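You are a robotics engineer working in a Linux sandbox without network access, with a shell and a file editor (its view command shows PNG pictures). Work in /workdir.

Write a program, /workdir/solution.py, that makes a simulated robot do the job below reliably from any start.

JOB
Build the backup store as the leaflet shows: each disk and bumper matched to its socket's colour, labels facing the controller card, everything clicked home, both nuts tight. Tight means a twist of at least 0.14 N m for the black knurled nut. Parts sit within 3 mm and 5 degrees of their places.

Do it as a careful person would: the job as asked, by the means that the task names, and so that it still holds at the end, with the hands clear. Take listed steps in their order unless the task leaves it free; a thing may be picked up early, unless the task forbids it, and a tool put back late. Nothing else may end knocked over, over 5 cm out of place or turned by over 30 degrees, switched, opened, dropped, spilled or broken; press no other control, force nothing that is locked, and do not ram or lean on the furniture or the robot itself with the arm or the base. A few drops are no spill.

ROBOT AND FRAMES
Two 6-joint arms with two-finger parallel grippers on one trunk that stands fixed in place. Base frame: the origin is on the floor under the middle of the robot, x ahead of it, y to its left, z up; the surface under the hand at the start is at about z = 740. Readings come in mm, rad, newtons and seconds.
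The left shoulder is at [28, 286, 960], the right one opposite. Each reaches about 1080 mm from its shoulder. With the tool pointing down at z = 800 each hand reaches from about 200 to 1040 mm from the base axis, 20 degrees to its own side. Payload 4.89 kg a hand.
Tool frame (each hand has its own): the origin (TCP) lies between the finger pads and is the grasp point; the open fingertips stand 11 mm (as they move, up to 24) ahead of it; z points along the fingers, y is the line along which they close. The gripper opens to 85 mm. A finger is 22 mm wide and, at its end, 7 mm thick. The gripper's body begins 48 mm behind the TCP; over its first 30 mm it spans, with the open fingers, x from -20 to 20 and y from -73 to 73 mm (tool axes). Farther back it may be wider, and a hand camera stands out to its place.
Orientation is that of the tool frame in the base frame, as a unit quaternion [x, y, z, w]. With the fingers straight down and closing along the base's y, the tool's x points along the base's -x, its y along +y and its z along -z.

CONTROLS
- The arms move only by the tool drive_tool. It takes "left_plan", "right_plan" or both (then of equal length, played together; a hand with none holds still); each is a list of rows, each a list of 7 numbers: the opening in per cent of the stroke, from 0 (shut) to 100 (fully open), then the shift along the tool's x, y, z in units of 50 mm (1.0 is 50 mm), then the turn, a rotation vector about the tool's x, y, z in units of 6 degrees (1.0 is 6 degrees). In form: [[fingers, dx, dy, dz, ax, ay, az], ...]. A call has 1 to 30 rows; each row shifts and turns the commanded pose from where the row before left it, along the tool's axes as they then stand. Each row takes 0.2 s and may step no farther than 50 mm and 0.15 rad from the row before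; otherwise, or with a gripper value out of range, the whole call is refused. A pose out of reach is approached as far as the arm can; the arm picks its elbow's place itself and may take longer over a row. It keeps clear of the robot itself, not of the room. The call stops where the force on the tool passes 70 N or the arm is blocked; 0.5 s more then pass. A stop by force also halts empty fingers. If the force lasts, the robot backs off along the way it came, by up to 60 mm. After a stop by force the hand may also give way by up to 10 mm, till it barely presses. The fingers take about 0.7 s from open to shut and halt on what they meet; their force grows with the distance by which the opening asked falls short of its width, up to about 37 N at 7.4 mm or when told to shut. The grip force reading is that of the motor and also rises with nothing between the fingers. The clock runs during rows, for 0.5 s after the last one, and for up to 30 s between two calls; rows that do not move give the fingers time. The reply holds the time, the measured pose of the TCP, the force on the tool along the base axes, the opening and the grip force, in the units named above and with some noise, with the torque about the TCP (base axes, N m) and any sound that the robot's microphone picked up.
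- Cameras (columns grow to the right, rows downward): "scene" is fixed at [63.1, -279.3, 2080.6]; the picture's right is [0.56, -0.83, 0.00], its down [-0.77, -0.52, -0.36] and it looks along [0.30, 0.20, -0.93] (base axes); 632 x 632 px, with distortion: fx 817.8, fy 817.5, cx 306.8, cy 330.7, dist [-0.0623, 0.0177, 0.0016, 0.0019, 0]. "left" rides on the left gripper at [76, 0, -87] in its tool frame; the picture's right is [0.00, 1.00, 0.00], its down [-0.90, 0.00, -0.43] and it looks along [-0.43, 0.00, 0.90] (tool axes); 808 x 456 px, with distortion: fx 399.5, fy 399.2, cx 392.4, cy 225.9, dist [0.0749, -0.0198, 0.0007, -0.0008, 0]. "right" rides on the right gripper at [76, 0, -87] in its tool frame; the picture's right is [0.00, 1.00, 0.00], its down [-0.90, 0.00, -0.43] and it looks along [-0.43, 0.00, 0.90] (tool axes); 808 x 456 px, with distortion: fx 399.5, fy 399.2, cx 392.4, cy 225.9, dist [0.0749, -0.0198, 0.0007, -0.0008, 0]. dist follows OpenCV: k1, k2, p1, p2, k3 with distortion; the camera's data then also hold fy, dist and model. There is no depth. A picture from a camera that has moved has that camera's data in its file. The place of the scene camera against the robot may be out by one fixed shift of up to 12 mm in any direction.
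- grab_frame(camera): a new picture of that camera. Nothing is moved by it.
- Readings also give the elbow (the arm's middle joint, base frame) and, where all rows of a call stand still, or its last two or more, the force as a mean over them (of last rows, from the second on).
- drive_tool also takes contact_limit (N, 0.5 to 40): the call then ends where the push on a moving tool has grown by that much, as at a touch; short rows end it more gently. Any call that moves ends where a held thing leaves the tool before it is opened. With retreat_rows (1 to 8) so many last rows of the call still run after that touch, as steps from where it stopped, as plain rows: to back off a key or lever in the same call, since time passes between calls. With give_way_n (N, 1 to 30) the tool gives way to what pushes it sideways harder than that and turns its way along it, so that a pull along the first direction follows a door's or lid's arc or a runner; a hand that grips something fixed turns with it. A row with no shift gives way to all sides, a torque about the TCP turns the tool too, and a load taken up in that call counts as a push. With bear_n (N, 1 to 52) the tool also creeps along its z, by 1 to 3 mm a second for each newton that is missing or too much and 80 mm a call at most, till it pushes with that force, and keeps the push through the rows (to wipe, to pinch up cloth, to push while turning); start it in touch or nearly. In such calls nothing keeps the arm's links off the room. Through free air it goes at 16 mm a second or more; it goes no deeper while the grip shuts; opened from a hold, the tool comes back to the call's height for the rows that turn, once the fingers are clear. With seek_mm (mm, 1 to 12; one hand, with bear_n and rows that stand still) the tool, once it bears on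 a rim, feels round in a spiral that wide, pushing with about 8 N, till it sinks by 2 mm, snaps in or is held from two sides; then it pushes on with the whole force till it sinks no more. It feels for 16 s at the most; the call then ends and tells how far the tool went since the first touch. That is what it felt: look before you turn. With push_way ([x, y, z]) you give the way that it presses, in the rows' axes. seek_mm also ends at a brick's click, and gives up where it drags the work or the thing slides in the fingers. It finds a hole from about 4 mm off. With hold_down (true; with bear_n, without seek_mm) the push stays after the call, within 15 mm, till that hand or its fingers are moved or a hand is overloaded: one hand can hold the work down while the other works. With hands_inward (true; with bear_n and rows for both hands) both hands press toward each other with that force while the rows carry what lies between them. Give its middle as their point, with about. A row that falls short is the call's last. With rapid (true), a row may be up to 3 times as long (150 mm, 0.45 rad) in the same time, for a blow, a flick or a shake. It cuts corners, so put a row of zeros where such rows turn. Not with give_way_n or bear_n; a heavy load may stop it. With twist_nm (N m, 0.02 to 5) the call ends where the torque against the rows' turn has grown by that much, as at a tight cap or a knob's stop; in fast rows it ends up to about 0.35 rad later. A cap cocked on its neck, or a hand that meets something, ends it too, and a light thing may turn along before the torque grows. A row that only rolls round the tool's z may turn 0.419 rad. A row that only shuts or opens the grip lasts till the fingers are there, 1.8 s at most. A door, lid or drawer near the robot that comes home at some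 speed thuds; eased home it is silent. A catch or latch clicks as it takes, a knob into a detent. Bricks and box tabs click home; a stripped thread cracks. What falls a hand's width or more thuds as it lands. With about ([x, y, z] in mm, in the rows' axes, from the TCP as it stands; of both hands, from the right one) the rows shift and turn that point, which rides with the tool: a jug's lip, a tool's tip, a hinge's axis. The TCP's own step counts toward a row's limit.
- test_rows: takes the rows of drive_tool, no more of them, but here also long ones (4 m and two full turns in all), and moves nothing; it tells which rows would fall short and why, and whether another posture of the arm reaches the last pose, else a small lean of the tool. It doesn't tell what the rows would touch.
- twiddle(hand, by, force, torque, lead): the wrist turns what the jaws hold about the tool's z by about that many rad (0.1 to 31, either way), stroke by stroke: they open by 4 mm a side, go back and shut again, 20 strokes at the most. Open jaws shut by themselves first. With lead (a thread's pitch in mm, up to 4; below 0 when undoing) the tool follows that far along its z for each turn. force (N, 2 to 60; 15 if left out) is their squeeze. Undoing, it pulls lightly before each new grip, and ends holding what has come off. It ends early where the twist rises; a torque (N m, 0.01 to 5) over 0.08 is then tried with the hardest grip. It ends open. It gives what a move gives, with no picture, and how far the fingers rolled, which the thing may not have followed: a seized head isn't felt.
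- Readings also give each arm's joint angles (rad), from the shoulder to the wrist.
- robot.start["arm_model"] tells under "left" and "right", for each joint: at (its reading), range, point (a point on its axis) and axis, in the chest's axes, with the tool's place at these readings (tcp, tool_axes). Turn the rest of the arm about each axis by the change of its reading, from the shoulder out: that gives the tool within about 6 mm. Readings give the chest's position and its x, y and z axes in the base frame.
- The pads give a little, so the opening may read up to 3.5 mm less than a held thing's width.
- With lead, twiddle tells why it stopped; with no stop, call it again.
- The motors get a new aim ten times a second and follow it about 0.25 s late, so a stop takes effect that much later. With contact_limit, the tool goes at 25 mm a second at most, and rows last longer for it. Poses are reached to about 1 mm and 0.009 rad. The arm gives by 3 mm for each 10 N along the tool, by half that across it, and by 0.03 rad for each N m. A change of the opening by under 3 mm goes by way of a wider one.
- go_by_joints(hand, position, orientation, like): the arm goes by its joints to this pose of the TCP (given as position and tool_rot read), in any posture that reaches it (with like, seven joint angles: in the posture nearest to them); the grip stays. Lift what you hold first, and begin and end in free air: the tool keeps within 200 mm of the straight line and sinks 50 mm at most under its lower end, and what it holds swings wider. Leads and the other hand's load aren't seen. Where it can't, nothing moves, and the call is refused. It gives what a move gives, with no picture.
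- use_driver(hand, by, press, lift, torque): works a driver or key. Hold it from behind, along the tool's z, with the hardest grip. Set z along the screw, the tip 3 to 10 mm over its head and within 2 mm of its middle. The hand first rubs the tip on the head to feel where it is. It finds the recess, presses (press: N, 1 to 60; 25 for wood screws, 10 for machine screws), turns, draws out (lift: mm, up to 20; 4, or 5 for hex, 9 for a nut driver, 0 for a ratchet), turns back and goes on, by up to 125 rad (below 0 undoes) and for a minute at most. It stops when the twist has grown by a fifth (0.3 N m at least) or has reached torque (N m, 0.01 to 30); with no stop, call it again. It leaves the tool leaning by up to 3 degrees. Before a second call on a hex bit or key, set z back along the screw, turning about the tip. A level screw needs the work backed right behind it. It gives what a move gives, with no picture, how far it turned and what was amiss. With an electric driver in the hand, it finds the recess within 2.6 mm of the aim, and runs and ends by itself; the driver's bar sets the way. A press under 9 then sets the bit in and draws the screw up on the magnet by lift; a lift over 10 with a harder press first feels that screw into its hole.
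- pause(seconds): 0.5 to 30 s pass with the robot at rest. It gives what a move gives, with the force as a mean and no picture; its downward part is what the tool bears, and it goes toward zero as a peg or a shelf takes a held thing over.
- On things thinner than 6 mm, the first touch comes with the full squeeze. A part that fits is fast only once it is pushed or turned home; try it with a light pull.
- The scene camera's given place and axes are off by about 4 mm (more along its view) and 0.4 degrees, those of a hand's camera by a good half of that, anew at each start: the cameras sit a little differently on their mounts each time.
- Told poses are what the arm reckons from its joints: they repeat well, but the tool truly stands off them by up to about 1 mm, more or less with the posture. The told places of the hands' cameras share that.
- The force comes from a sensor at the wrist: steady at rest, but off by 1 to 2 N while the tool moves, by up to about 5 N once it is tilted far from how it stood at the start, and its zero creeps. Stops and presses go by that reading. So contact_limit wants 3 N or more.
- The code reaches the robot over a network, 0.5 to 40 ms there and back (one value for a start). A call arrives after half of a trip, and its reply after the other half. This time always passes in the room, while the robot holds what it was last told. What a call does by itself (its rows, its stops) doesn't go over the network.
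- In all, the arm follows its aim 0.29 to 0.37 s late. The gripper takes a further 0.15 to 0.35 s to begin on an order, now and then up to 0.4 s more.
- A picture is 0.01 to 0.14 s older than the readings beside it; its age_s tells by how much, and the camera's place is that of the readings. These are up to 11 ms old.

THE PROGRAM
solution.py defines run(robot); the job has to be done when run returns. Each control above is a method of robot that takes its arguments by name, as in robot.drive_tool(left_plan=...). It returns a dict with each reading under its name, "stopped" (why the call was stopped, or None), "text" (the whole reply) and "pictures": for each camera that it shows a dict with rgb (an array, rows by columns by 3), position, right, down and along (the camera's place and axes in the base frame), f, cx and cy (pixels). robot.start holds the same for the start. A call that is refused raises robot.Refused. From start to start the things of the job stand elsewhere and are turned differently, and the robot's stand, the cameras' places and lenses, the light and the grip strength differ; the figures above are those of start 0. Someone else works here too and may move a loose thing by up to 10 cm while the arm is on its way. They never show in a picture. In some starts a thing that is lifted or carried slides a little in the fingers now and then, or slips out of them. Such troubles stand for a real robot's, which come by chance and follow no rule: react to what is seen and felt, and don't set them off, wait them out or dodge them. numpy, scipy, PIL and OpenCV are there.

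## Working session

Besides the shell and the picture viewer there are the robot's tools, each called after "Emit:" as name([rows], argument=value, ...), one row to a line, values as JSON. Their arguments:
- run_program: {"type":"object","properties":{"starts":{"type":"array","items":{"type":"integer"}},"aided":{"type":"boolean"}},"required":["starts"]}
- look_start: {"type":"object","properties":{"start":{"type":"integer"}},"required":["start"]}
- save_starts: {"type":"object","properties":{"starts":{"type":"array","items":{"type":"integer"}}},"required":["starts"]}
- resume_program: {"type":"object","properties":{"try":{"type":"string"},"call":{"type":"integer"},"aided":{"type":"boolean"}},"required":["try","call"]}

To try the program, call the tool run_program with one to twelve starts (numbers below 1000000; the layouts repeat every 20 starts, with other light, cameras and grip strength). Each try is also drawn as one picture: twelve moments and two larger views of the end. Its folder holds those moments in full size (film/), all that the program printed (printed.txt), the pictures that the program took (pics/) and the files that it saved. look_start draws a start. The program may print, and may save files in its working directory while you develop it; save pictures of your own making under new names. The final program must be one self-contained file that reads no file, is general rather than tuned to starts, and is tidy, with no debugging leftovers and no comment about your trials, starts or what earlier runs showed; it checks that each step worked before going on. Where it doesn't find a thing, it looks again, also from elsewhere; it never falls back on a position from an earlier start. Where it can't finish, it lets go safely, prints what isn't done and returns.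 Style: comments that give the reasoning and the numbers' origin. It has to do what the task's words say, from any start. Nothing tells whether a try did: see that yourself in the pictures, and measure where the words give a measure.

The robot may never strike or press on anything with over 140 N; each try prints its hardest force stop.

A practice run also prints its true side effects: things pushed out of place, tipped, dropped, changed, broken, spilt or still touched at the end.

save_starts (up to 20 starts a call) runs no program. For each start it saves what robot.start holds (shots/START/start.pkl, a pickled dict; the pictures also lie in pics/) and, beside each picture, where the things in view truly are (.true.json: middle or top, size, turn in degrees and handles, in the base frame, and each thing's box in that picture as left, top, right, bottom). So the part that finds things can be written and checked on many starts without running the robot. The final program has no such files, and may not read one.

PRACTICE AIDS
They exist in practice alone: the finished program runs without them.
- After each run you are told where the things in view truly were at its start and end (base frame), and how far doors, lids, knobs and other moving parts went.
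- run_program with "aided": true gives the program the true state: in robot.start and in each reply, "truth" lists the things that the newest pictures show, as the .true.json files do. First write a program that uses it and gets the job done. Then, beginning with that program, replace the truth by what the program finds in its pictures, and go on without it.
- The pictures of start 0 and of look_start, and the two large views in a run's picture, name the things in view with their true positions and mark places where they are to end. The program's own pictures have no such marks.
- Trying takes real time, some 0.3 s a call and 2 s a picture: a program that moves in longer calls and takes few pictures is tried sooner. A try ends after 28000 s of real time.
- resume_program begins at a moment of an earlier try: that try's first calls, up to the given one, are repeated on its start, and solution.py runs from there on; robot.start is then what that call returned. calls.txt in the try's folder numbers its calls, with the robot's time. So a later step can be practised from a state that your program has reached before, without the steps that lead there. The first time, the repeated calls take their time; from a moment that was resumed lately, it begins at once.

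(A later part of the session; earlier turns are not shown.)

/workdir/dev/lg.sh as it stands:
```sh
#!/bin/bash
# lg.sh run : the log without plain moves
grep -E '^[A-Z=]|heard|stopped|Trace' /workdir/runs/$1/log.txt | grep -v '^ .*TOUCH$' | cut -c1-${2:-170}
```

```bash
cd /workdir && cat dev/dv.py dev/ds.py dev/w1.py dev/w3.py dev/p1.py dev/s3.py; ls runs runs/011_start0 | head -80
```

```text
import sys,os,pickle,glob,json
import numpy as np, cv2
np.set_printoptions(precision=2,suppress=True,linewidth=170)
for f in sorted(glob.glob('/workdir/src/[a-z]_*.py')): exec(compile(open(f).read(),f,'exec'))
def loadview(f):
    d=pickle.load(open(f,'rb')); p=d['pic']; s=d['state']
    h=min(('left','right'),key=lambda h:abs(norm(np.array(s[h+'_position'])-p['position'])-115))
    T=np.eye(4); T[:3,:3]=Rotation.from_quat(s[h+'_tool_rot']).as_matrix(); T[:3,3]=s[h+'_position']
    v=View(p,h,T,s[h+'_grip_width']); v.name=os.path.basename(f)[:-4]; v.state=s
    return v
def draw(o,s=3,crop=True,T=None):
    v=o.view; im=cv2.resize((255*(np.clip(v.image,0,255)/255.)**.75).astype('u1')[:,:,::-1],None,fx=s,fy=s,interpolation=cv2.INTER_CUBIC)
    at=o.at if T is None else v.project(apply(T,o.points))
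    for a,f,w,n in zip(at,o.found,o.weight,o.across):
        r=abs((a-f)@n)
        c=(0,255,0) if w>0 and r<.5 else (0,255,255) if w>0 and r<1 else (0,0,255) if w>0 else (255,0,255)
        cv2.circle(im,tuple(int(round(16*q)) for q in (a+.5)*s-.5),20,c,-1,cv2.LINE_AA,4)
    if crop and len(at):
        lo=np.maximum(at.min(0)-15,0)*s; hi=(at.max(0)+15)*s
        im=im[int(lo[1]):int(hi[1]),int(lo[0]):int(hi[0])]
    im=np.ascontiguousarray(im)
    cv2.putText(im,getattr(v,'name',''),(3,12),0,.45,(0,255,255))
    return im
def mosaic(ims,out,W=1600):
    rows=[];cur=[];w=0
    for i in ims:
        if i.shape[1]>W: i=cv2.resize(i,None,fx=W/i.shape[1],fy=W/i.shape[1],interpolation=cv2.INTER_AREA)[:,:W]
        if w+i.shape[1]>W: rows.append(cur);cur=[];w=0
        cur.append(i);w+=i.shape[1]
    rows.append(cur); o=[]
    for r in rows:
        h=max(i.shape[0] for i in r); m=np.zeros((h,W,3),'u1'); x=0
        for i in r: m[:i.shape[0],x:x+i.shape[1]]=i; x+=i.shape[1]
        o.append(m)
    cv2.imwrite(out,np.vstack(o))
def pv(v,T,axes,off,ra,rb,s=6,grid=10,gamma=.7):
    """plane view in object frame T; axes e.g. (0,1); off = coordinate of the third axis"""
    a=np.arange(ra[0],ra[1],1/s); b=np.arange(rb[1],rb[0],-1/s); aa,bb=np.meshgrid(a,b)
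    P=np.full(aa.shape+(3,),float(off)); P[...,axes[0]]=aa; P[...,axes[1]]=bb
    uv=v.project(apply(T,P)).astype('f4')
    im=cv2.remap(np.clip(v.image,0,255).astype('u1')[:,:,::-1].copy(),uv,None,cv2.INTER_CUBIC)
    im=(255*(im/255.)**gamma).astype('u1'); ov=im.copy()
    for t in range(int(np.ceil(ra[0]/grid))*grid,int(ra[1])+1,grid):
        c=int(round((t-ra[0])*s)); cv2.line(ov,(c,0),(c,im.shape[0]),(0,0,255),1)
        for i in (im,ov): cv2.putText(i,str(t),(c+1,10),0,.35,(0,255,255))
    for t in range(int(np.ceil(rb[0]/grid))*grid,int(rb[1])+1,grid):
        c=int(round((rb[1]-t)*s)); cv2.line(ov,(0,c),(im.shape[1],c),(0,0,255),1)
        for i in (im,ov): cv2.putText(i,str(t),(1,c-1),0,.35,(0,255,255))
    return cv2.addWeighted(im,.7,ov,.3,0)
def dimfit(views,make,P,T0s,sigT,sigP=2.,cams=None,reaches=(4,2,1.5,1.5),others=(),perview=(.3,.3,.3,.03,.03,.03),fixed=(),bias=True,quiet=False):
    """fit named dimensions P (dict) + object poses T0s (list; all of the same shape) + per-view camera noise (+ per-hand camera fix when cams is a dict)"""
    names=list(P); p0=np.array([P[n] for n in names],float)
    nP=len(names); nT=len(T0s); hands=sorted(cams) if cams is not None else []
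    sig=np.r_[[0 if n in fixed else sigP for n in names],np.tile(sigT,nT),np.tile([3,3,3,.5,.5,.5],len(hands)),.5 if bias else 0,np.tile(perview,len(views))]
    x=np.zeros(len(sig)); iT=nP; iH=iT+6*nT; iB=iH+6*len(hands); iV=iB+1
    cam0=[v.camera if cams is None else v.told for v in views]
    def cam(x,k):
        c=cam0[k]
        if cams is not None:
            j=iH+6*hands.index(views[k].hand); c=c@pose(x[j:j+3],x[j+3:j+6])
        j=iV+6*k; return c@pose(x[j:j+3],x[j+3:j+6])
    Tof=lambda x,i:nudged(T0s[i],x[iT+6*i:iT+6*i+6],T0s[i][:3,3])
    mk=lambda x:make(dict(zip(names,p0+x[:nP])))
    for reach in reaches:
        S=mk(x); dB=[]
        for k in range(nP):
            y=x.copy(); y[k]+=.01; dB.append((mk(y).blocks-S.blocks)/.01)
        dB=np.array(dB).reshape(nP,len(S.blocks),2,3); items=[]
        for k,v in enumerate(views):
            v.camera=cam(x,k)
            for i in range(nT):
                o=Outline(v,S,Tof(x,i),list(others)+[(S,Tof(x,j)) for j in range(nT) if j!=i],reach).match(reach)
                if not len(o.points): continue
                t=(o.points[:,None]-S.blocks[None,:,0])/np.maximum(S.blocks[:,1]-S.blocks[:,0],1e-6)
                ins=np.all((t>-1e-6)&(t<1+1e-6),2); on=((abs(t)<1e-6)|(abs(t-1)<1e-6)).sum(2)*1.
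                rr=np.hypot(t[...,0]-.5,t[...,1]-.5); on[:,len(S.boxes):]=np.where(abs(rr-.5)<1e-6,3,0)[:,len(S.boxes):]
                b=(ins*on).argmax(1); t=t[np.arange(len(b)),b]
                D=dB[:,b,0]*(1-t)+dB[:,b,1]*t
                items.append((k,i,o,D,np.sign(o.change.sum(1))))
        xl=x.copy()
        def res(x,it):
            k,i,o,D,sg=it; pts=o.points+np.tensordot(x[:nP]-xl[:nP],D,1)
            return np.sum((o.view.pixels(apply(inv(cam(x,k))@Tof(x,i),pts))-o.found)*o.across,1)+sg*x[iB]
        for cut in (max(2.5,reach),max(1.5,reach/2),max(1,reach/3)):
            H=np.zeros((len(x),len(x))); g=np.zeros(len(x)); allr=[]
            for it in items:
                k,i,o=it[:3]; idx=list(range(nP))+list(range(iT+6*i,iT+6*i+6))+[iB]+list(range(iV+6*k,iV+6*k+6))
                if cams is not None: j=iH+6*hands.index(views[k].hand); idx+=list(range(j,j+6))
                idx=[j for j in idx if sig[j]>0]
                r=res(x,it); J=[]
                for j in idx:
                    y=x.copy(); y[j]+=1e-3; J.append((res(y,it)-r)/1e-3)
                J=np.array(J).T; w=o.weight*np.maximum(1-(r/cut)**2,0)**2/.5**2
                H[np.ix_(idx,idx)]+=J.T@(w[:,None]*J); g[idx]+=J.T@(w*r); allr.append(r[o.weight>0])
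            fr=np.flatnonzero(sig>0); Hf=H[np.ix_(fr,fr)]+np.diag(sig[fr]**-2.)
            x[fr]-=np.linalg.solve(Hf,g[fr]+x[fr]/sig[fr]**2)
    sd=np.zeros(len(x)); sd[fr]=np.sqrt(np.diag(np.linalg.inv(Hf))); r=np.concatenate(allr)
    if not quiet:
        print('rms %.2f inl %.2f n %d bias %.2f'%(r[abs(r)<1].std(),np.mean(abs(r)<1),len(r),x[iB]))
        print('  '.join('%s=%.2f(%.2f)'%(n,p0[k]+x[k],sd[k]) for k,n in enumerate(names)))
        for i in range(nT): print('pose',Tof(x,i)[:3,3],turn_of(Tof(x,i)))
    for j,h in enumerate(hands): cams[h]=pose(x[iH+6*j:iH+6*j+3],x[iH+6*j+3:iH+6*j+6]); print(h,x[iH+6*j:iH+6*j+6])
    for k,v in enumerate(views): v.camera=cam(x,k)
    return mk(x),[Tof(x,i) for i in range(nT)],x[iV:].reshape(-1,6)
MOUNT_=np.eye(4); MOUNT_[:3,:3]=np.array([[0,1,0],[-.90259,0,-.43051],[-.43051,0,.90259]]).T; MOUNT_[:3,3]=[76,0,-87]
def toolmode(v):
    v.tool[:3,:3]=v.told[:3,:3]@MOUNT_[:3,:3].T; v.told=v.tool@MOUNT_; v.camera=v.told; return v
def shotview(i,h):
    s=pickle.load(open(f'/workdir/shots/{i}/start.pkl','rb'))
    T=np.eye(4); T[:3,:3]=Rotation.from_quat(s[h+'_tool_rot']).as_matrix(); T[:3,3]=s[h+'_position']
    v=View(s['pictures'][h],h,T,s[h+'_grip_width']); v.name=f'{i}{h}'; return toolmode(v)
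FIX0={'left':pose([-.3,1.9,-1.9],[-.14,0,-.2]),'right':pose([-.1,-1.,1.3],[-.3,-.1,.2])}
def lv(n,run='runs/003_start0/'):
    v=loadview(run+n+'.pkl'); v.camera=v.told@FIX0[v.hand]; return v
def ld(f):
    d=pickle.load(open(f,'rb')); t=d['told']
    v=View(dict(rgb=d['rgb'],position=t[:3,3],right=t[:3,0],down=t[:3,1],along=t[:3,2],f=d['focal'][0],fy=d['focal'][1],cx=d['centre'][0],cy=d['centre'][1],dist=d['dist']),d['hand'],d['tool'],d['opening'])
    v.camera=d['camera']; v.name=os.path.basename(f)[:-5]; v.extra=d; return v
def lds(run,pat='*'):
    return [ld(f) for f in sorted(glob.glob(f'/workdir/runs/{run}/{pat}.view'))]
def bgr(v,s=1,raw=False,gamma=1):
    im=(v.raw if raw else np.clip(v.image,0,255))[:,:,::-1]; im=(255*(im/255.)**gamma).astype('u1')
    im=np.ascontiguousarray(cv2.resize(im,None,fx=s,fy=s,interpolation=cv2.INTER_AREA if s<1 else cv2.INTER_CUBIC))
    cv2.putText(im,getattr(v,'name',''),(3,12),0,.45,(0,255,255)); return im
def wire(v,S,T,s=2,pad=25,gamma=.6,box=None,others=()):
    """all visible edge points of a shape drawn small over an enlarged picture"""
    eye=v.camera[:3,3]; pts,_=S.edges(apply(inv(T),eye)); w=apply(T,pts); at=v.project(w)
    d=cast([(S,T)]+list(others)+gripper_bodies(v),eye,unit(w-eye))[0]; at=at[(d>norm(w-eye)-1)&v.inside(at)]
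    im=bgr(v,s,gamma=gamma)
    for a in at: cv2.circle(im,tuple(int(round(16*q)) for q in (a+.5)*s-.5),14,(0,255,255),-1,cv2.LINE_AA,4)
    lo,hi=(np.maximum(at.min(0)-pad,0),at.max(0)+pad) if box is None else np.reshape(box,(2,2))
    im=np.ascontiguousarray(im[int(lo[1]*s):int(hi[1]*s),int(lo[0]*s):int(hi[0]*s)]); cv2.putText(im,v.name,(3,12),0,.45,(0,0,255)); return im
def shape_of(name):
    n=name.split('_')[2]
    if 'disk' in n: return disk_shape(n.split('-')[0])
    if 'bumper' in n: return bumper_shape(n.split('-')[0])
    return globals()[n.upper()]
def scene_of(v):
    st=v.extra['state']; sc=Scene(); sc.base=st['base']; sc.outline=st['outline']
    for p,(n,T,seated,last) in zip(sc.parts,st['parts']): p.pose,p.seated,p.last=T,seated,last
    sc.stands=[([DISK_RACK,FAN_RACK,BLOCK][k],T) for k,T in st['stands']]
    sc.leaflet=[(Shape(blunt=[('paper',*b.T.ravel())]),T) for b,T in st['leaflet']]
    return sc
# dataset from runs/005: calibrated views and true poses
exec(open('/workdir/dev/dv.py').read())
def tpose(t): return shift(*t['centre'][:2], t['foot_top_z'][0]) @ spin(t['yaw'])
def shape_for(n):
    c=n.split()[0]
    if 'base' in n: return 'base',BASE
    if 'banded' in n: return c+' disk',DISKS[c]
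    if 'bumper' in n: return c+' bumper',BUMPERS[c]
    for k,s in (('backplane',BACKPLANE),('wall',WALL),('fan',FAN),('filter',FILTER),('card',CARD),('top bar',BAR),('nut',NUT)):
        if k in n and 'rack' not in n and 'block' not in n: return k,s
    return None,None
DISKS={c:disk_shape(c) for c in SOCKET_X}; BUMPERS={c:bumper_shape(c) for c in SOCKET_X}
def load5(k):
    run='005_start%d'%k; vs=lds(run); tr=pickle.load(open(f'/workdir/runs/{run}/truth.pk','rb')); out=[]
    for t in tr:
        n,s=shape_for(t['name'])
        if s is None: continue
        T=tpose(t)
        if n=='card': T=T@shift(-3)
        if all(o[0]!=n or norm(o[2][:3,3]-T[:3,3])>5 for o in out): out.append((n,s,T))
    B=[o[2] for o in out if o[0]=='base'][0]
    for h in ('left','right'):
        w=[v for v in vs if v.hand==h]
        b,m,sh=calibrate([v for v in w if 'cal' in v.name or 'side' in v.name],B,MOUNT_)
        for v in w: v.camera=v.tool@m
    return vs,out,tr
RUNS9=[os.path.basename(r) for r in sorted(glob.glob('/workdir/runs/009_*')+glob.glob('/workdir/runs/010_*'))]
def load9(run):
    vs=lds(run); tr=pickle.load(open(f'/workdir/runs/{run}/truth.pk','rb')); out=[]
    Lb,Lm,Rb,Rm=pickle.load(open(f'/workdir/runs/{run}/cal.pk','rb'))
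    for v in vs: v.camera=v.tool@(Lm if v.hand=='left' else Rm)
    for t in tr:
        n,s=shape_for(t['name'])
        if s is None: continue
        T=tpose(t)
        if n=='card': T=T@shift(-3)
        if all(o[0]!=n or norm(o[2][:3,3]-T[:3,3])>5 for o in out): out.append((n,s,T))
    return vs,out,tr
exec(open('/workdir/dev/dv.py').read())
ims=[]
for run,pat in [a.split(':') for a in sys.argv[2:]]:
    for v in lds(run,pat):
        sc=scene_of(v); pl=v.extra['plan']; p=sc.parts[pl['part']]
        T=v.tool@pl['nominal']
        ims.append(wire(v,p.shape,T,float(sys.argv[1]),pad=22,gamma=.6))
mosaic(ims,'v/a.png')
exec(open('/workdir/dev/dv.py').read())
for run,c,pat in [('011_start0',c,None) for c in SOCKET_X]+[('011_start2','blue',None),('011_start2','green',None)]:
    vs=lds(run,f'*{c}-bumper_inspect')[:2]+lds(run,f'*{c}-bumper_take')[:1]
    T=raised(vs[-1].extra['plan']['pick'],740)
    mk=lambda p:Shape([block(c,p['wt'],p['L'],6,p['z1']),block(c,p['wf'],p['Lf'],0,6)])
    dimfit(vs,mk,dict(wt=15,wf=14.8,L=75.8,Lf=75.8,z1=13.7),[T],[1,1,.3,0,0,1],1.,perview=(.1,.1,.1,.02,.02,.02),reaches=(3,2,1.5),bias=False)
vs=lds('011_start0','10[789]*'); T=raised(vs[-1].extra['plan']['pick'],740)
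mk=lambda p:Shape(rods=[('knurl',0,0,p['r'],p['z0'],p['z1'])],spacing=2)
dimfit(vs,mk,dict(r=10.8,z0=5,z1=17),[T],[1,1,.2,0,0,0],1.,perview=(.1,.1,.1,.02,.02,.02),reaches=(3,2,1.5),bias=False)
v=vs[1]; print(v.sample(v.project(apply(T,[[0,0,17],[6,0,17],[0,6,17]]))))
exec(open('/workdir/dev/ds.py').read())
import time
class FakeRobot:
    def __init__(s,i): s.start=pickle.load(open(f'/workdir/shots/{i}/start.pkl','rb'))
for run in RUNS9[int(sys.argv[1])::2]:
    vs,things,tr=load9(run); sc=Scene(); vs=[v for v in vs if 'card' not in v.name and 'over' not in v.name]
    base,_,ps=pickle.load(open(f'runs/{run}/scene.pk','rb')); sc.base=base; sc.map_bench(vs)
    for p,(n,T) in zip(sc.parts,ps): p.pose=T
    for kind,stand in dict(disk=DISK_RACK, filter=FAN_RACK, backplane=BLOCK).items():
        some=[p for p in sc.parts if p.name.endswith(kind)]
        sc.stands.append((stand, shift(*np.mean([p.pose[:2,3] for p in some],0), BENCH_Z) @ spin(yaw_of(some[0].pose))))
    A=Arms(FakeRobot(int(run[9:])),sc); L=sc.leaflet[0][1]; out=[]; t0=time.time()
    for p in sc.parts:
        try:
            pl=A.choose(p); t=pl.pick@pl.hold.tool
            out.append('%s:%s w%.0f c%.1f l%.0f h%.0f>%.0f m%d'%(p.name[:2]+p.name[-1],pl.hand.name[0],pl.hold.width,pl.hold.cost,lean_of(t),heading(t),heading(sc.base@pl.put@pl.hold.tool),pl.margin))
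        except Trouble: out.append(p.name+' NONE')
        p.seated=True
    print(run,'leaflet %.0f %.0f'%(L[0,3]-base[0,3],yaw_of(L)),'%.0fs'%(time.time()-t0),' | '.join(out))
exec(open('/workdir/dev/ds.py').read())
import time
for run in RUNS9[int(sys.argv[1])::2]:
    vs,things,tr=load9(run); t0=time.time(); sc=Scene()
    ov=[v for v in lds(run,'*over*')]; sc.find_base(ov); Bt=[t[2] for t in things if t[0]=='base'][0]; e=inv(Bt)@sc.base
    vs=[v for v in vs if 'card' not in v.name and 'over' not in v.name]
    sc.base=pickle.load(open(f'runs/{run}/cal.pk','rb'))[0]; sc.outline=bench_outline(vs); sc.find_all(vs); out=[]
    for p in sc.parts:
        if p.pose is None: out.append(p.name+' NONE'); continue
        Ts=[t[2] for t in things if t[0]==p.name.replace('bar','top bar')]
        sh=sorted(p.shown,key=lambda s:-s[0]); far=[s[0] for s in sh if norm(s[1][:2,3]-p.pose[:2,3])>25]
        r='%s %.2f'%(p.name[:2]+p.name[-1],sh[0][0])+('/%.2f'%far[0] if far else '')
        if Ts:
            d,a=min((norm(T[:2,3]-p.pose[:2,3]),min(abs(wrap(yaw_of(T)+t-yaw_of(p.pose))) for t in p.turns)) for T in Ts)
            if d>2 or a>3: r+=' ERR(%.0f,%.0f)'%(d,a)
        out.append(r)
    print(run[9:],'%.0fs base %s %.0f'%(time.time()-t0,['%.2f'%f[0] for f in sc.base_found],norm(e[:2,3])),' '.join(out))
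    pickle.dump((sc.base,sc.outline,[(p.name,p.pose) for p in sc.parts]),open(f'runs/{run}/scene.pk','wb'))
runs:
002_start0
003_start0
004_start0
005_start1
005_start11
005_start13
005_start14
005_start18
005_start2
005_start3
005_start4
005_start5
005_start6
005_start8
005_start9
006_start0
007_start0
008_start1
008_start10
008_start2
008_start3
008_start4
008_start5
008_start6
008_start7
009_start0
009_start12
010_start13
010_start15
010_start16
010_start17
010_start19
010_start5
011_start0
011_start2

runs/011_start0:
001_l_survey.view
002_l_survey.view
003_l_survey.view
004_l_survey.view
005_l_survey.view
006_l_survey.view
007_l_survey.view
008_l_survey.view
009_r_survey.view
010_r_survey.view
011_r_survey.view
012_r_survey.view
013_r_survey.view
014_r_survey.view
015_r_backplane_inspect.view
016_r_backplane_inspect.view
017_r_backplane_take.view
018_r_backplane_lineup.view
019_r_backplane_lineup.view
020_r_backplane_confirm.view
021_l_wall_inspect.view
022_l_wall_inspect.view
023_l_wall_take.view
024_l_wall_lineup.view
025_l_wall_lineup.view
026_l_wall_confirm.view
027_l_wall_inspect.view
028_l_wall_inspect.view
029_l_wall_take.view
030_l_wall_lineup.view
031_l_wall_lineup.view
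032_l_wall_confirm.view
033_r_fan_inspect.view
034_r_fan_inspect.view
035_r_fan_take.view
036_r_fan_lineup.view
037_r_fan_lineup.view
038_r_fan_confirm.view
039_r_filter_inspect.view
040_r_filter_inspect.view
041_r_filter_take.view
042_r_filter_lineup.view
```

```bash
cd /workdir && ls runs/011_start0 | grep -v view; ls runs/011_start0/film; dev/lg.sh 011_start0 150 | head -150
```

```text
calls.txt
film
film.png
log.txt
pics
printed.txt
solution.py
state_0044.pk
state_0080.pk
state_0119.pk
state_0155.pk
state_0190.pk
state_0227.pk
state_0264.pk
state_0300.pk
state_0337.pk
state_0372.pk
state_0406.pk
state_0466.pk
state_0503.pk
state_0540.pk
state_0577.pk
state_0612.pk
state_0648.pk
state_0696.pk
00_0s.png
01_42s.png
02_85s.png
03_155s.png
04_231s.png
05_332s.png
06_413s.png
07_566s.png
08_778s.png
09_972s.png
10_1135s.png
11_1296s.png
SURVEY cpu 96 missing [] base (484.4,-29.7,740.2 / 0.1,-0.0,-88.8) ['(-0.5,3.0,-1.5 / -0.1,0.0,-0.2)', '(-0.3,-0.0,0.5 / -0.2,-0.1,0.0)']
== backplane call 44
INSPECT backplane ['1.58'] moved (-0.0,-0.2,0.1 / 0.0,0.0,0.0) true [ 0.6 -0.1 -0.4] dyaw 0 tilt 0
TAKE backplane right w37 cost 1.5 lean 0 m7 ['1.35'] opening 37.1
HOLD backplane same (-0.1,0.1,-0.9 / -0.1,0.0,0.2) 1.01 slid 0.24 swung 0.46 true [ 0.3 -0.3 -1. ] dyaw 0 tilt 0
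BASE 0.70 (0.2,0.1,0.0 / -0.1,-0.0,0.0)
HOLD backplane same (-0.0,0.2,-0.9 / 0.1,-0.0,0.2) 1.24 slid 0.34 swung 0.78 true [ 0.1 -0.3 -0.9] dyaw 0 tilt 1
BASE 0.52 (-0.2,0.1,0.1 / -0.0,-0.0,0.0)
PUSH backplane True gap 0.9 click
BASE 0.77 (0.0,-0.3,-0.1 / 0.0,0.0,0.0)
CONFIRM backplane ['1.63 (0.0,-0.1,1.1 / -0.2,-0.0,0.2)', '1.63 (0.0,-0.2,1.2 / -0.3,-0.0,0.2)'] true [-0.2 -0.2 -0.1] dyaw -0 tilt 0 True
== wall call 80
INSPECT wall ['1.48'] moved (0.2,0.6,0.3 / 0.0,0.0,-0.0) true [-0.9  0.1 -0.3] dyaw 0 tilt 0
TAKE wall left w12 cost 0.0 lean 0 m7 ['1.10'] opening 11.6
HOLD wall same (0.1,0.2,-0.8 / 0.1,0.3,-0.0) 0.85 slid 0.83 swung 0.65 true [-0.7  0.5 -0.7] dyaw -0 tilt 0
BASE 0.79 (0.9,0.3,0.4 / -0.0,-0.0,-0.1)
HOLD wall same (0.1,0.2,-0.9 / 0.1,0.3,0.0) 0.76 slid 0.76 swung 0.68 true [-0.7  0.4 -0.5] dyaw -0 tilt 0
BASE 0.73 (0.0,-0.1,-0.1 / 0.0,0.0,-0.0)
SEEK at gap 5.6
 248 l 521.8,-30.0,810.6 h-89 e0.8,0.3,-5.4/0.3,-0.2,0.2 F-1,3,6 M-0.17,0.05,0.00 w11.6 q37 the left tool went since the first touch: [-0.2, 0.3, -0.8
PUSH wall True gap 0.2 click
BASE 0.87 (0.1,0.0,0.0 / -0.0,0.0,-0.0)
CONFIRM wall ['0.92 (-0.3,0.6,0.0 / 0.1,0.0,-0.8)', '1.14 (-1.9,-3.5,0.9 / -3.7,2.9,-0.2)'] true [ 0.1  0.  -0.6] dyaw -0 tilt 0 True
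== wall call 119
INSPECT wall ['1.50'] moved (-0.2,-0.0,0.6 / 0.0,0.0,0.0) true [-0.2 -0.5 -0.6] dyaw 0 tilt 0
TAKE wall left w12 cost 0.0 lean 0 m7 ['1.12'] opening 11.6
HOLD wall same (-0.2,0.2,-0.1 / 0.2,0.4,0.1) 0.82 slid 0.74 swung 0.64 true [-0.1  0.6 -0.5] dyaw -0 tilt 0
BASE 0.87 (-0.0,-0.1,0.2 / -0.0,-0.0,0.1)
HOLD wall same (0.0,0.2,-0.3 / 0.2,1.0,0.0) 0.82 slid 0.80 swung 0.70 true [-0.7 -0.7 -1.4] dyaw 0 tilt 0
BASE 0.80 (-0.0,0.2,0.2 / 0.0,0.0,0.1)
SEEK at gap 5.2
 315 l 446.9,-30.8,811.4 h-89 e0.2,0.7,-5.1/0.2,0.2,-0.0 F-1,2,6 M-0.09,0.02,0.01 w11.6 q37 the left tool went since the first touch: [-0.3, 0.0, -0.7
PUSH wall True gap 0.1 click
BASE 0.87 (-0.2,-0.1,-0.3 / 0.0,0.0,-0.1)
CONFIRM wall ['0.86 (-0.3,1.3,0.3 / 1.3,-0.1,-0.0)', '1.09 (-4.2,3.6,-0.0 / 3.8,5.0,0.3)'] true [-0.1  0.2 -0.6] dyaw -0 tilt 0 True
== fan call 155
INSPECT fan ['1.53'] moved (1.0,0.0,0.4 / 0.1,-0.6,-0.1) true [ 0.1  0.3 -0.2] dyaw -0 tilt 0
TAKE fan right w70 cost 0.0 lean 1 m7 ['1.30'] opening 70.0
HOLD fan same (-0.5,0.1,-0.7 / 0.1,-0.4,0.1) 1.40 slid 0.67 swung 1.38 true [-0.2 -0.1 -0.7] dyaw -0 tilt 1
BASE 0.65 (-1.0,-0.2,-0.6 / -0.0,-0.0,0.3)
HOLD fan same (-0.6,0.0,-0.7 / 0.0,-0.3,0.1) 1.36 slid 0.60 swung 1.37 true [ 0.  -0.2 -0.6] dyaw -0 tilt 0
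BASE 0.61 (0.3,0.1,0.1 / 0.0,0.0,0.1)
PUSH fan True gap 0.9 
BASE 0.78 (0.2,-0.2,0.3 / 0.0,0.0,-0.2)
CONFIRM fan ['1.44 (0.2,-0.2,-0.2 / 0.1,-0.6,-0.2)', '1.32 (1.5,1.1,-0.1 / 1.6,-1.7,-1.1)'] true [-0.3  0.1 -0.2] dyaw -0 tilt 0 True
== filter call 190
INSPECT filter ['1.52'] moved (-0.3,0.2,0.8 / 0.2,0.3,0.2) true [-0.  -0.3 -0.8] dyaw -0 tilt 0
TAKE filter right w24 cost 0.5 lean 0 m7 ['1.18'] opening 24.1
HOLD filter same (-0.4,0.1,0.7 / 0.1,0.1,-0.1) 1.25 slid 1.10 swung 1.25 true [ 0.6 -0.4  0.2] dyaw -1 tilt 0
BASE 0.56 (0.3,0.1,0.0 / -0.0,0.0,0.0)
HOLD filter same (0.3,0.2,0.3 / 0.2,-0.9,0.0) 1.10 slid 0.80 swung 1.12 true [ 0.7 -0.3 -0.4] dyaw -0 tilt 0
BASE 0.62 (-0.1,-0.2,1.2 / -0.0,-0.0,-0.1)
PUSH filter True gap -0.8 
BASE 0.73 (0.3,0.0,0.1 / -0.0,-0.0,-0.0)
CONFIRM filter ['1.19 (-0.7,0.5,-0.6 / 0.1,0.3,0.2)', '1.15 (-0.3,0.4,-1.4 / 0.0,-0.3,0.2)'] true [ 0.   0.5 -1.6] dyaw -0 tilt 0 True
== card call 227
INSPECT card ['1.29'] moved (-0.4,-0.7,0.1 / 0.2,1.1,1.1) true [ 0.3 -0.2 -0. ] dyaw -1 tilt 1
TAKE card right w56 cost 0.0 lean 1 m7 ['1.04'] opening 56.1
HOLD card same (-0.3,0.1,0.8 / 0.2,0.0,-0.2) 0.82 slid 0.65 swung 0.70 true [-0.  -0.7  0.2] dyaw -1 tilt 1
BASE 0.68 (0.1,-0.2,-0.6 / -0.0,0.1,-0.1)
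HOLD card same (-0.2,0.1,0.8 / 0.2,-0.3,0.1) 0.99 slid 0.85 swung 0.75 true [ 0.3 -1.2 -0.1] dyaw -2 tilt 1
BASE 0.53 (0.1,-0.0,0.5 / 0.0,-0.0,-0.0)
SEEK at gap 3.2
 496 r 485.5,-109.9,824.4 h92 e0.5,0.9,-4.9/0.5,0.0,-0.3 F-1,0,6 M-0.01,0.05,0.07 w56.1 q37 the right tool went since the first touch: [-0.5, 0.1, -0.
PUSH card True gap -1.7 click
BASE 0.80 (-0.2,0.0,-0.1 / 0.0,0.0,-0.1)
CONFIRM card ['1.12 (-1.6,0.0,-0.9 / 0.0,1.1,-0.6)', '1.12 (-1.8,0.0,-1.8 / 0.0,0.9,-0.7)'] true [-0.5 -0.5 -1.4] dyaw -1 tilt 0 True
== yellow disk call 264
INSPECT yellow disk ['1.19'] moved (1.9,0.7,0.2 / 0.1,-0.3,0.0) true [-0.7  0.8  0.1] dyaw 0 tilt 0
TAKE yellow disk left w70 cost 0.0 lean 0 m7 ['0.85'] opening 70.0
HOLD yellow disk same (-0.6,0.3,-0.1 / 0.3,0.1,0.1) 1.29 slid 1.29 swung 0.62 true [-0.7  0.5 -0.9] dyaw -0 tilt 0
BASE 0.75 (0.0,0.3,-0.6 / -0.0,-0.0,-0.1)
HOLD yellow disk same (-0.6,0.2,-0.1 / 0.3,0.2,0.0) 1.30 slid 1.30 swung 0.42 true [-0.6  1.  -0.4] dyaw -0 tilt 0
BASE 0.71 (-0.1,-0.3,0.3 / 0.0,-0.0,0.3)
PUSH yellow disk True gap -0.5 click
BASE 0.81 (0.3,0.3,-0.6 / 0.0,0.0,-0.3)
CONFIRM yellow disk ['1.31 (0.7,0.2,-0.5 / -0.0,-0.4,0.2)', '1.32 (0.9,0.2,-1.1 / -0.1,-0.3,0.2)'] true [ 0.1  0.8 -0.4] dyaw 0 tilt 0 True
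== blue disk call 300
INSPECT blue disk ['1.42'] moved (-0.7,0.5,0.7 / 0.1,-0.3,0.5) true [ 0.  -0.1 -0.4] dyaw 0 tilt 0
TAKE blue disk left w70 cost 0.0 lean 0 m7 ['1.35'] opening 70.0
HOLD blue disk same (-0.4,0.3,-0.5 / 0.3,-0.3,-0.3) 1.25 slid 0.67 swung 1.25 true [ 0.1  0.3 -1.1] dyaw -0 tilt 0
BASE 0.74 (-0.2,-0.2,0.6 / -0.0,-0.0,-0.0)
HOLD blue disk same (-0.5,0.3,-0.4 / 0.3,-0.2,-0.3) 1.27 slid 1.26 swung 1.28 true [-0.6  0.  -1. ] dyaw 0 tilt 0
BASE 0.69 (-0.1,-0.1,-0.7 / -0.0,0.0,-0.1)
PUSH blue disk True gap 0.5 click
BASE 0.82 (-0.1,0.1,-0.1 / -0.0,-0.0,0.1)
CONFIRM blue disk ['1.35 (0.6,0.1,-0.3 / 0.0,-0.2,0.1)', '1.33 (0.8,0.1,-0.5 / 0.0,-0.2,0.1)'] true [-0.4  0.3 -0.3] dyaw 0 tilt 0 True
== green disk call 337
INSPECT green disk ['1.38'] moved (0.9,0.2,0.7 / -0.0,-0.3,0.1) true [ 0.1  0.8 -0.5] dyaw 0 tilt 0
TAKE green disk left w70 cost 0.0 lean 0 m7 ['1.40'] opening 70.0
HOLD green disk same (0.2,0.2,0.2 / -0.2,0.0,-0.2) 1.28 slid 1.26 swung 1.29 true [-0.2 -0.1 -0.7] dyaw -0 tilt 1
BASE 0.77 (0.2,-0.0,0.4 / 0.0,0.0,-0.0)
HOLD green disk same (-0.2,0.2,0.4 / -0.2,0.5,-0.2) 1.27 slid 1.27 swung 1.26 true [-0.7  0.3 -0.5] dyaw 0 tilt 0
BASE 0.69 (0.1,0.1,-0.1 / -0.0,-0.0,-0.0)
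PUSH green disk True gap 0.0 click
BASE 0.74 (0.0,0.1,-0.3 / 0.0,0.0,0.0)
CONFIRM green disk ['1.39 (0.2,-0.1,-0.5 / 0.0,0.1,-0.1)', '1.39 (0.2,-0.1,-0.7 / 0.0,0.2,-0.1)'] true [-0.1  0.6 -0.3] dyaw 0 tilt 0 True
== red disk call 372
INSPECT red disk ['1.41'] moved (1.9,0.6,0.4 / 0.1,-0.3,-0.1) true [-0.5  0.9 -0.1] dyaw 0 tilt 0
TAKE red disk left w70 cost 0.0 lean 0 m7 ['1.32'] opening 70.0
HOLD red disk same (0.1,0.2,-0.1 / 0.0,0.1,0.0) 1.27 slid 1.28 swung 1.29 true [-0.5  0.5 -0.6] dyaw 1 tilt 1
BASE 0.64 (0.1,0.0,-0.4 / 0.0,0.0,0.1)
HOLD red disk same (0.0,0.2,0.0 / 0.0,0.2,0.1) 1.31 slid 1.33 swung 1.31 true [ 0.1  0.1 -1.1] dyaw 0 tilt 0
BASE 0.59 (0.0,-0.1,0.7 / -0.0,-0.0,0.0)
PUSH red disk True gap -0.1 click
BASE 0.75 (-0.0,0.2,-0.4 / 0.0,0.0,-0.2)
CONFIRM red disk ['1.36 (-0.2,-0.4,-0.6 / -0.0,0.3,0.2)', '1.37 (-0.1,-0.4,-0.8 / -0.0,0.3,0.2)'] true [-0.8  0.8 -0.1] dyaw 0 tilt 0 True
== yellow bumper call 406
INSPECT yellow bumper ['1.61'] moved (-0.4,-0.5,-0.2 / 0.0,0.0,0.0) true [ 0.5 -0.6  0.3] dyaw 0 tilt 0
TAKE yellow bumper right w76 cost 0.9 lean 0 m7 ['1.29'] opening 76.2
HOLD yellow bumper moved (-5.8,0.0,5.6 / 0.3,3.4,-0.3) 1.24 slid 0.76 swung 1.54 true [ 0.1 -6.   6. ] dyaw -0 tilt 1
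BASE 0.71 (-1.0,-0.7,-0.4 / -0.0,0.1,0.3)
HOLD yellow bumper same (-6.2,0.0,6.2 / 0.3,3.4,-0.5) 1.31 slid 0.71 swung 1.40 true [ 0.2 -6.4  5.9] dyaw -0 tilt 3
BASE 0.64 (0.1,0.3,0.4 / 0.0,-0.0,-0.1)
SEEK at gap -0.8
PUSH yellow bumper False gap -1.4 
HOLD yellow bumper same (-5.9,0.0,5.8 / 0.2,2.8,-0.3) 1.60 slid 0.96 swung 1.33 true [-0.2 -6.1  5.7] dyaw -1 tilt 4
BASE 0.70 (0.0,-0.1,0.2 / -0.0,0.0,-0.0)
HOLD yellow bumper same (-6.2,-0.1,6.2 / 0.2,2.6,-0.3) 1.31 slid 0.67 swung 1.36 true [-0.4 -6.4  5.8] dyaw -0 tilt 4
BASE 0.65 (0.0,0.0,0.1 / 0.0,-0.0,-0.0)
SEEK at gap -1.3
 867 r 484.7,-72.6,873.1 h91 e-0.4,5.6,-4.2/0.1,0.7,-0.1 F0,0,8 M-0.41,0.14,-0.02 w76.2 q37 the right tool went since the first touch: [-0.3, 6.3, -5.
PUSH yellow bumper True gap -6.9 click
BASE 0.81 (0.0,-0.0,-0.4 / -0.0,-0.0,-0.0)
CONFIRM yellow bumper ['1.50 (0.1,0.1,-0.1 / 0.0,0.5,0.1)', '1.46 (-0.1,-0.0,-0.2 / -1.5,1.2,0.9)'] true [ 0.4  0.  -0.1] dyaw -0 tilt 0 True
== blue bumper call 466
INSPECT blue bumper ['1.55'] moved (-0.2,0.1,-0.3 / 0.0,0.0,-0.0) true [-0.5 -0.9  0.5] dyaw -0 tilt 0
TAKE blue bumper right w76 cost 0.9 lean 0 m7 ['0.77'] opening 76.2
HOLD blue bumper moved (0.5,-0.0,0.3 / 0.0,-0.9,-0.0) 1.10 slid 1.26 swung 1.25 true [ 0.  -0.9  0.4] dyaw 0 tilt 1
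BASE 0.69 (0.1,0.1,0.3 / -0.0,0.1,0.0)
HOLD blue bumper same (0.4,-0.0,0.4 / 0.0,-0.8,0.0) 1.10 slid 0.69 swung 0.96 true [-0.2 -0.4  1. ] dyaw 0 tilt 1
BASE 0.59 (-0.1,-0.3,-0.2 / -0.0,0.0,0.1)
PUSH blue bumper True gap -0.7 click
BASE 0.81 (-0.0,0.1,0.3 / 0.0,-0.0,-0.2)
CONFIRM blue bumper ['1.41 (-0.1,0.0,-0.1 / -0.1,-0.8,0.3)', '1.36 (0.4,-0.0,-0.3 / 0.1,-2.4,0.5)'] true [-0.   0.1 -0.5] dyaw -0 tilt 0 True
== green bumper call 503
INSPECT green bumper ['1.54'] moved (0.2,0.1,-0.0 / 0.0,0.0,0.1) true [-0.  -0.5  0.2] dyaw -0 tilt 0
TAKE green bumper right w76 cost 0.9 lean 0 m7 ['1.39'] opening 76.2
HOLD green bumper same (0.6,0.0,-0.1 / 0.2,-0.7,-0.1) 1.22 slid 1.19 swung 1.33 true [-0.1 -0.5  0.8] dyaw 0 tilt 0
BASE 0.78 (0.1,-0.1,-0.4 / -0.0,-0.0,0.2)
HOLD green bumper same (0.3,-0.0,-0.2 / -0.3,-0.5,0.4) 0.88 slid 0.50 swung 1.10 true [-0.2 -0.2  0.6] dyaw 0 tilt 1
BASE 0.68 (0.1,0.0,0.2 / -0.0,0.0,0.0)
PUSH green bumper True gap -0.7 click
BASE 0.86 (-0.1,0.1,0.2 / 0.0,0.0,-0.2)
CONFIRM green bumper ['1.41 (0.0,-0.1,-0.1 / 0.2,0.7,0.4)', '1.31 (-0.2,-0.1,-0.2 / 0.4,1.6,0.3)'] true [ 0.4  0.2 -0.5] dyaw -0 tilt 0 True
== red bumper call 540
INSPECT red bumper ['1.64'] moved (0.0,-0.1,-0.2 / 0.0,0.0,-0.1) true [0.5 0.3 0.4] dyaw 0 tilt 0
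TAKE red bumper right w76 cost 0.9 lean 0 m7 ['1.35'] opening 76.2
HOLD red bumper same (0.3,0.0,0.3 / 0.1,0.0,-0.1) 1.15 slid 0.68 swung 1.30 true [ 0.2  0.3 -0.6] dyaw -0 tilt 0
BASE 0.74 (0.1,-0.1,-0.4 / -0.0,-0.1,0.2)
```

View /workdir/start0/pics/000_scene.png

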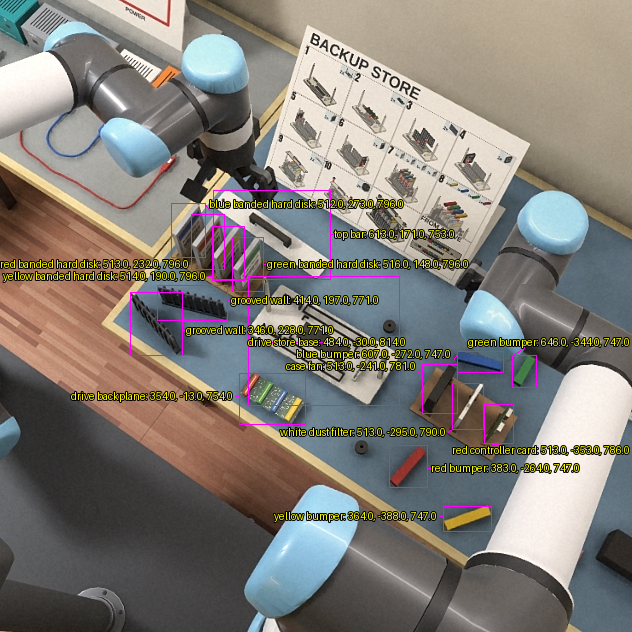

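```bash
cd /workdir && dev/lg.sh 011_start0 260 | sed -n '150,200p'; cat runs/011_start0/printed.txt; ls v | head -50; ls runs/008_start6 | head -100 | tr '\n' ' '
```

```text
BASE 0.74 (0.1,-0.1,-0.4 / -0.0,-0.1,0.2)
HOLD red bumper same (0.3,0.0,0.3 / 0.1,-0.0,-0.0) 1.05 slid 0.43 swung 1.28 true [-0.2 -0.2 -0.5] dyaw -0 tilt 1
BASE 0.61 (-0.0,0.1,-0.2 / 0.0,-0.0,0.1)
PUSH red bumper True gap 0.3 click
BASE 0.76 (0.1,0.2,0.7 / 0.0,0.1,-0.2)
CONFIRM red bumper ['1.42 (0.1,-0.2,-0.4 / 0.1,0.6,0.1)', '1.38 (-0.3,-0.2,-0.5 / 0.4,1.7,0.0)'] true [-0.1  0.3 -0.6] dyaw -0 tilt 0 True
== bar call 577
INSPECT bar ['1.78'] moved (0.1,0.4,0.1 / 0.0,0.0,0.2) true [-0.3 -0.4  0.3] dyaw 0 tilt 0
TAKE bar left w12 cost 0.5 lean 0 m7 ['1.35'] opening 11.9
HOLD bar same (-0.1,0.2,-0.0 / 0.0,-0.2,0.0) 1.29 slid 1.29 swung 0.90 true [-0.1  0.5 -0.4] dyaw -0 tilt 0
BASE 0.87 (0.6,0.1,-0.6 / -0.0,-0.1,0.1)
HOLD bar same (-0.1,0.2,-0.1 / 0.0,-0.2,0.0) 1.33 slid 1.33 swung 0.95 true [ 0.2  0.6 -0.3] dyaw -0 tilt 0
BASE 0.75 (-0.1,0.0,-0.1 / 0.0,-0.0,-0.0)
PUSH bar True gap 0.3 
BASE 0.80 (0.4,-0.0,-0.1 / -0.0,-0.0,-0.1)
CONFIRM bar ['1.60 (0.0,0.3,0.4 / -0.0,0.1,0.1)', '1.59 (0.0,0.3,0.4 / 0.0,0.1,0.1)'] true [-0.2 -0.1  0. ] dyaw -0 tilt 0 True
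== nut call 612
INSPECT nut ['1.48'] moved (0.1,0.7,0.2 / 0.0,0.0,-0.2) true -
TAKE nut right w22 cost 0.7 lean 0 m7 ['0.93'] opening 22.1
HOLD nut moved (-16.7,0.5,4.2 / 0.1,34.8,-0.0) 0.32 slid -0.19 swung 0.62 true -
BASE 0.60 (-1.1,0.3,-0.1 / 0.0,0.0,0.1)
HOLD nut moved (-15.2,0.1,8.5 / 0.0,18.5,-0.0) 0.57 slid 0.52 swung 0.87 true -
BASE 0.47 (0.5,-1.0,1.1 / -0.0,-0.0,-0.3)
PUSH nut True gap -1.9 
 1208 r 470.5,70.6,907.6 h65 e0.3,0.2,3.4/-0.3,-0.1,-19.7 F0,-1,1 M0.00,0.10,0.03 w0.0 q30 heard: thud | fingers rolled: 2.793 | strokes: 2 | stopped: the grip shut on nothing
TIGHTEN False gap 0.6
PRINT nut: it does not come tight
== nut call 648
SEARCH cpu 6 nut ['0.84', '0.95', '0.86', '0.97', '0.84', '0.52'] (783.6,5.1,740.0 / 0.0,0.0,134.2) true -
PRINT nut: there is no way to take hold of it
== nut call 696
PRINT nut: there is no way to take hold of it
== nut call 696
PRINT nut: there is no way to take hold of it
== nut call 696
PRINT nut: there is no way to take hold of it
PRINT Not done: nut, nut
END cpu 298
nut: it does not come tight
nut: there is no way to take hold of it
nut: there is no way to take hold of it
nut: there is no way to take hold of it
nut: there is no way to take hold of it
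Not done: nut, nut
a.png
b.png
c.png
left.png
right.png
sc0.png
sc12.png
sc16.png
sc4.png
sc8.png
001_r_cal.view 002_r_cal.view 003_r_cal.view 004_r_cal.view 005_r_wide.view 006_r_wide.view 007_l_cal.view 008_l_cal.view 009_l_cal.view 010_l_cal.view 011_l_wide.view 012_l_wide.view 013_l_backplane_pre.view 014_l_backplane_pre.view 015_l_backplane_shut.view 016_l_backplane_up.view 017_l_backplane_lost.view 018_l_wall_pre.view 019_l_wall_pre.view 020_l_wall_shut.view 021_l_wall_up.view 022_l_wall_hover.view 023_l_wall_done.view 024_l_wall_pre.view 025_l_wall_pre.view 026_l_wall_shut.view 027_l_wall_up.view 028_l_wall_hover.view 029_l_wall_done.view 030_r_fan_pre.view 031_r_fan_pre.view 032_r_fan_shut.view 033_r_fan_up.view 034_r_fan_hover.view 035_r_fan_done.view 036_r_filter_pre.view 037_r_filter_pre.view 038_r_filter_shut.view 039_r_filter_up.view 040_r_filter_hover.view 041_r_filter_done.view 042_r_card_pre.view 043_r_card_pre.view 044_r_card_shut.view 045_r_card_up.view 046_r_card_hover.view 047_r_card_done.view 048_l_yellow-disk_pre.view 049_l_yellow-disk_pre.view 050_l_yellow-disk_shut.view 051_l_yellow-disk_up.view 052_l_yellow-disk_lost.view 053_l_blue-disk_pre.view 054_l_blue-disk_pre.view 055_l_blue-disk_shut.view 056_l_blue-disk_up.view 057_l_blue-disk_hover.view 058_l_blue-disk_done.view 059_l_green-disk_pre.view 060_l_green-disk_pre.view 061_l_green-disk_shut.view 062_l_green-disk_up.view 063_l_green-disk_hover.view 064_l_green-disk_done.view 065_l_red-disk_pre.view 066_l_red-disk_pre.view 067_l_red-disk_shut.view 068_l_red-disk_up.view 069_l_red-disk_hover.view 070_l_red-disk_done.view 071_r_yellow-bumper_pre.view 072_r_yellow-bumper_pre.view 073_r_yellow-bumper_shut.view 074_r_yellow-bumper_up.view 075_r_yellow-bumper_hover.view 076_r_yellow-bumper_done.view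 077_r_blue-bumper_pre.view 078_r_blue-bumper_pre.view 079_r_blue-bumper_shut.view 080_r_blue-bumper_up.view 081_r_blue-bumper_hover.view 082_r_blue-bumper_done.view 083_r_green-bumper_pre.view 084_r_green-bumper_pre.view 085_r_green-bumper_shut.view 086_r_green-bumper_up.view 087_r_green-bumper_lost.view 088_r_red-bumper_pre.view 089_r_red-bumper_pre.view 090_r_red-bumper_shut.view 091_r_red-bumper_up.view 092_r_red-bumper_hover.view 093_r_red-bumper_done.view 094_l_bar_pre.view 095_l_bar_pre.view 096_l_bar_pre.view 097_l_bar_shut.view 098_l_bar_up.view 099_l_bar_hover.view 100_l_bar_done.view 
```

```bash
cd /workdir && ls runs/008_start6/ | grep -v view; grep -n -i -E 'heard|left the|lost|slip' runs/008_start6/log.txt | cut -c1-260 | head -40; ls runs/002_start0 runs/003_start0 | head -60 | tr '\n' ' '
```

```text
cal.pk
calls.txt
film
film.png
held.pk
log.txt
pics
printed.txt
solution.py
33: 76 l 538.9,-11.2,1030.7 h-5 e-9.9,2.7,0.7/-0.1,0.2,-1.2 F-0,-0,-0 M0.02,-0.02,0.01 w0.0 q9 heard: thud | stopped in row 6 (left hand): the held thing left the tool; the commanded pose is now the measured one
34:LOST backplane 0.0
96: 171 l 511.3,-9.8,814.7 h-97 e3.2,1.6,-4.7/-0.7,0.3,-0.2 F-2,-0,5 M-0.02,0.05,0.03 w11.6 q30 the left tool went since the first touch: [-0.2, -0.1, -0.8] | heard: snap | stopped in row 3 (left hand): it sank and bears again, or is held from two sides; the c
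228: 340 l 597.5,220.9,1024.8 h-118 e-1.1,-0.4,-5.2/-0.0,0.3,0.2 F0,-0,0 M0.00,0.04,0.02 w0.0 q24 stopped in row 6 (left hand): the held thing left the tool; the commanded pose is now the measured one
230:LOST yellow disk 0.0
419: 598 r 549.8,-28.1,869.0 h-96 e1.1,0.5,4.6/0.2,0.1,0.1 F0,0,13 M0.04,0.16,0.03 w76.4 q30 heard: snap
439: 630 r 587.9,-68.3,1029.1 h-82 e52.9,-56.7,-0.4/-0.3,-0.3,-14.6 F-1,-0,0 M0.02,-0.11,0.02 w0.0 q22 heard: thud | stopped in row 9 (right hand): the held thing left the tool; the commanded pose is now the measured one
440:LOST green bumper 0.0
runs/002_start0: calls.txt film film.png l0.pkl l1.pkl pics printed.txt scene.pkl solution.py  runs/003_start0: bar_top.pkl base_l.pkl base_m.pkl base_r.pkl base_top.pkl base_top2.pkl bp_obl.pkl bp_top.pkl bump_obl.pkl bump_obl2.pkl bump_top.pkl calls.txt disk_back.pkl disk_front.pkl disk_obl.pkl disk_top.pkl film film.png leaf00.pkl leaf01.pkl leaf02.pkl leaf03.pkl leaf10.pkl leaf11.pkl leaf12.pkl leaf13.pkl leaf20.pkl leaf21.pkl leaf22.pkl leaf23.pkl nut_obl.pkl pics post_obl.pkl printed.txt rack_back.pkl rack_front.pkl rack_obl.pkl rack_top.pkl solution.py wall_obl.pkl wall_top.pkl 
```

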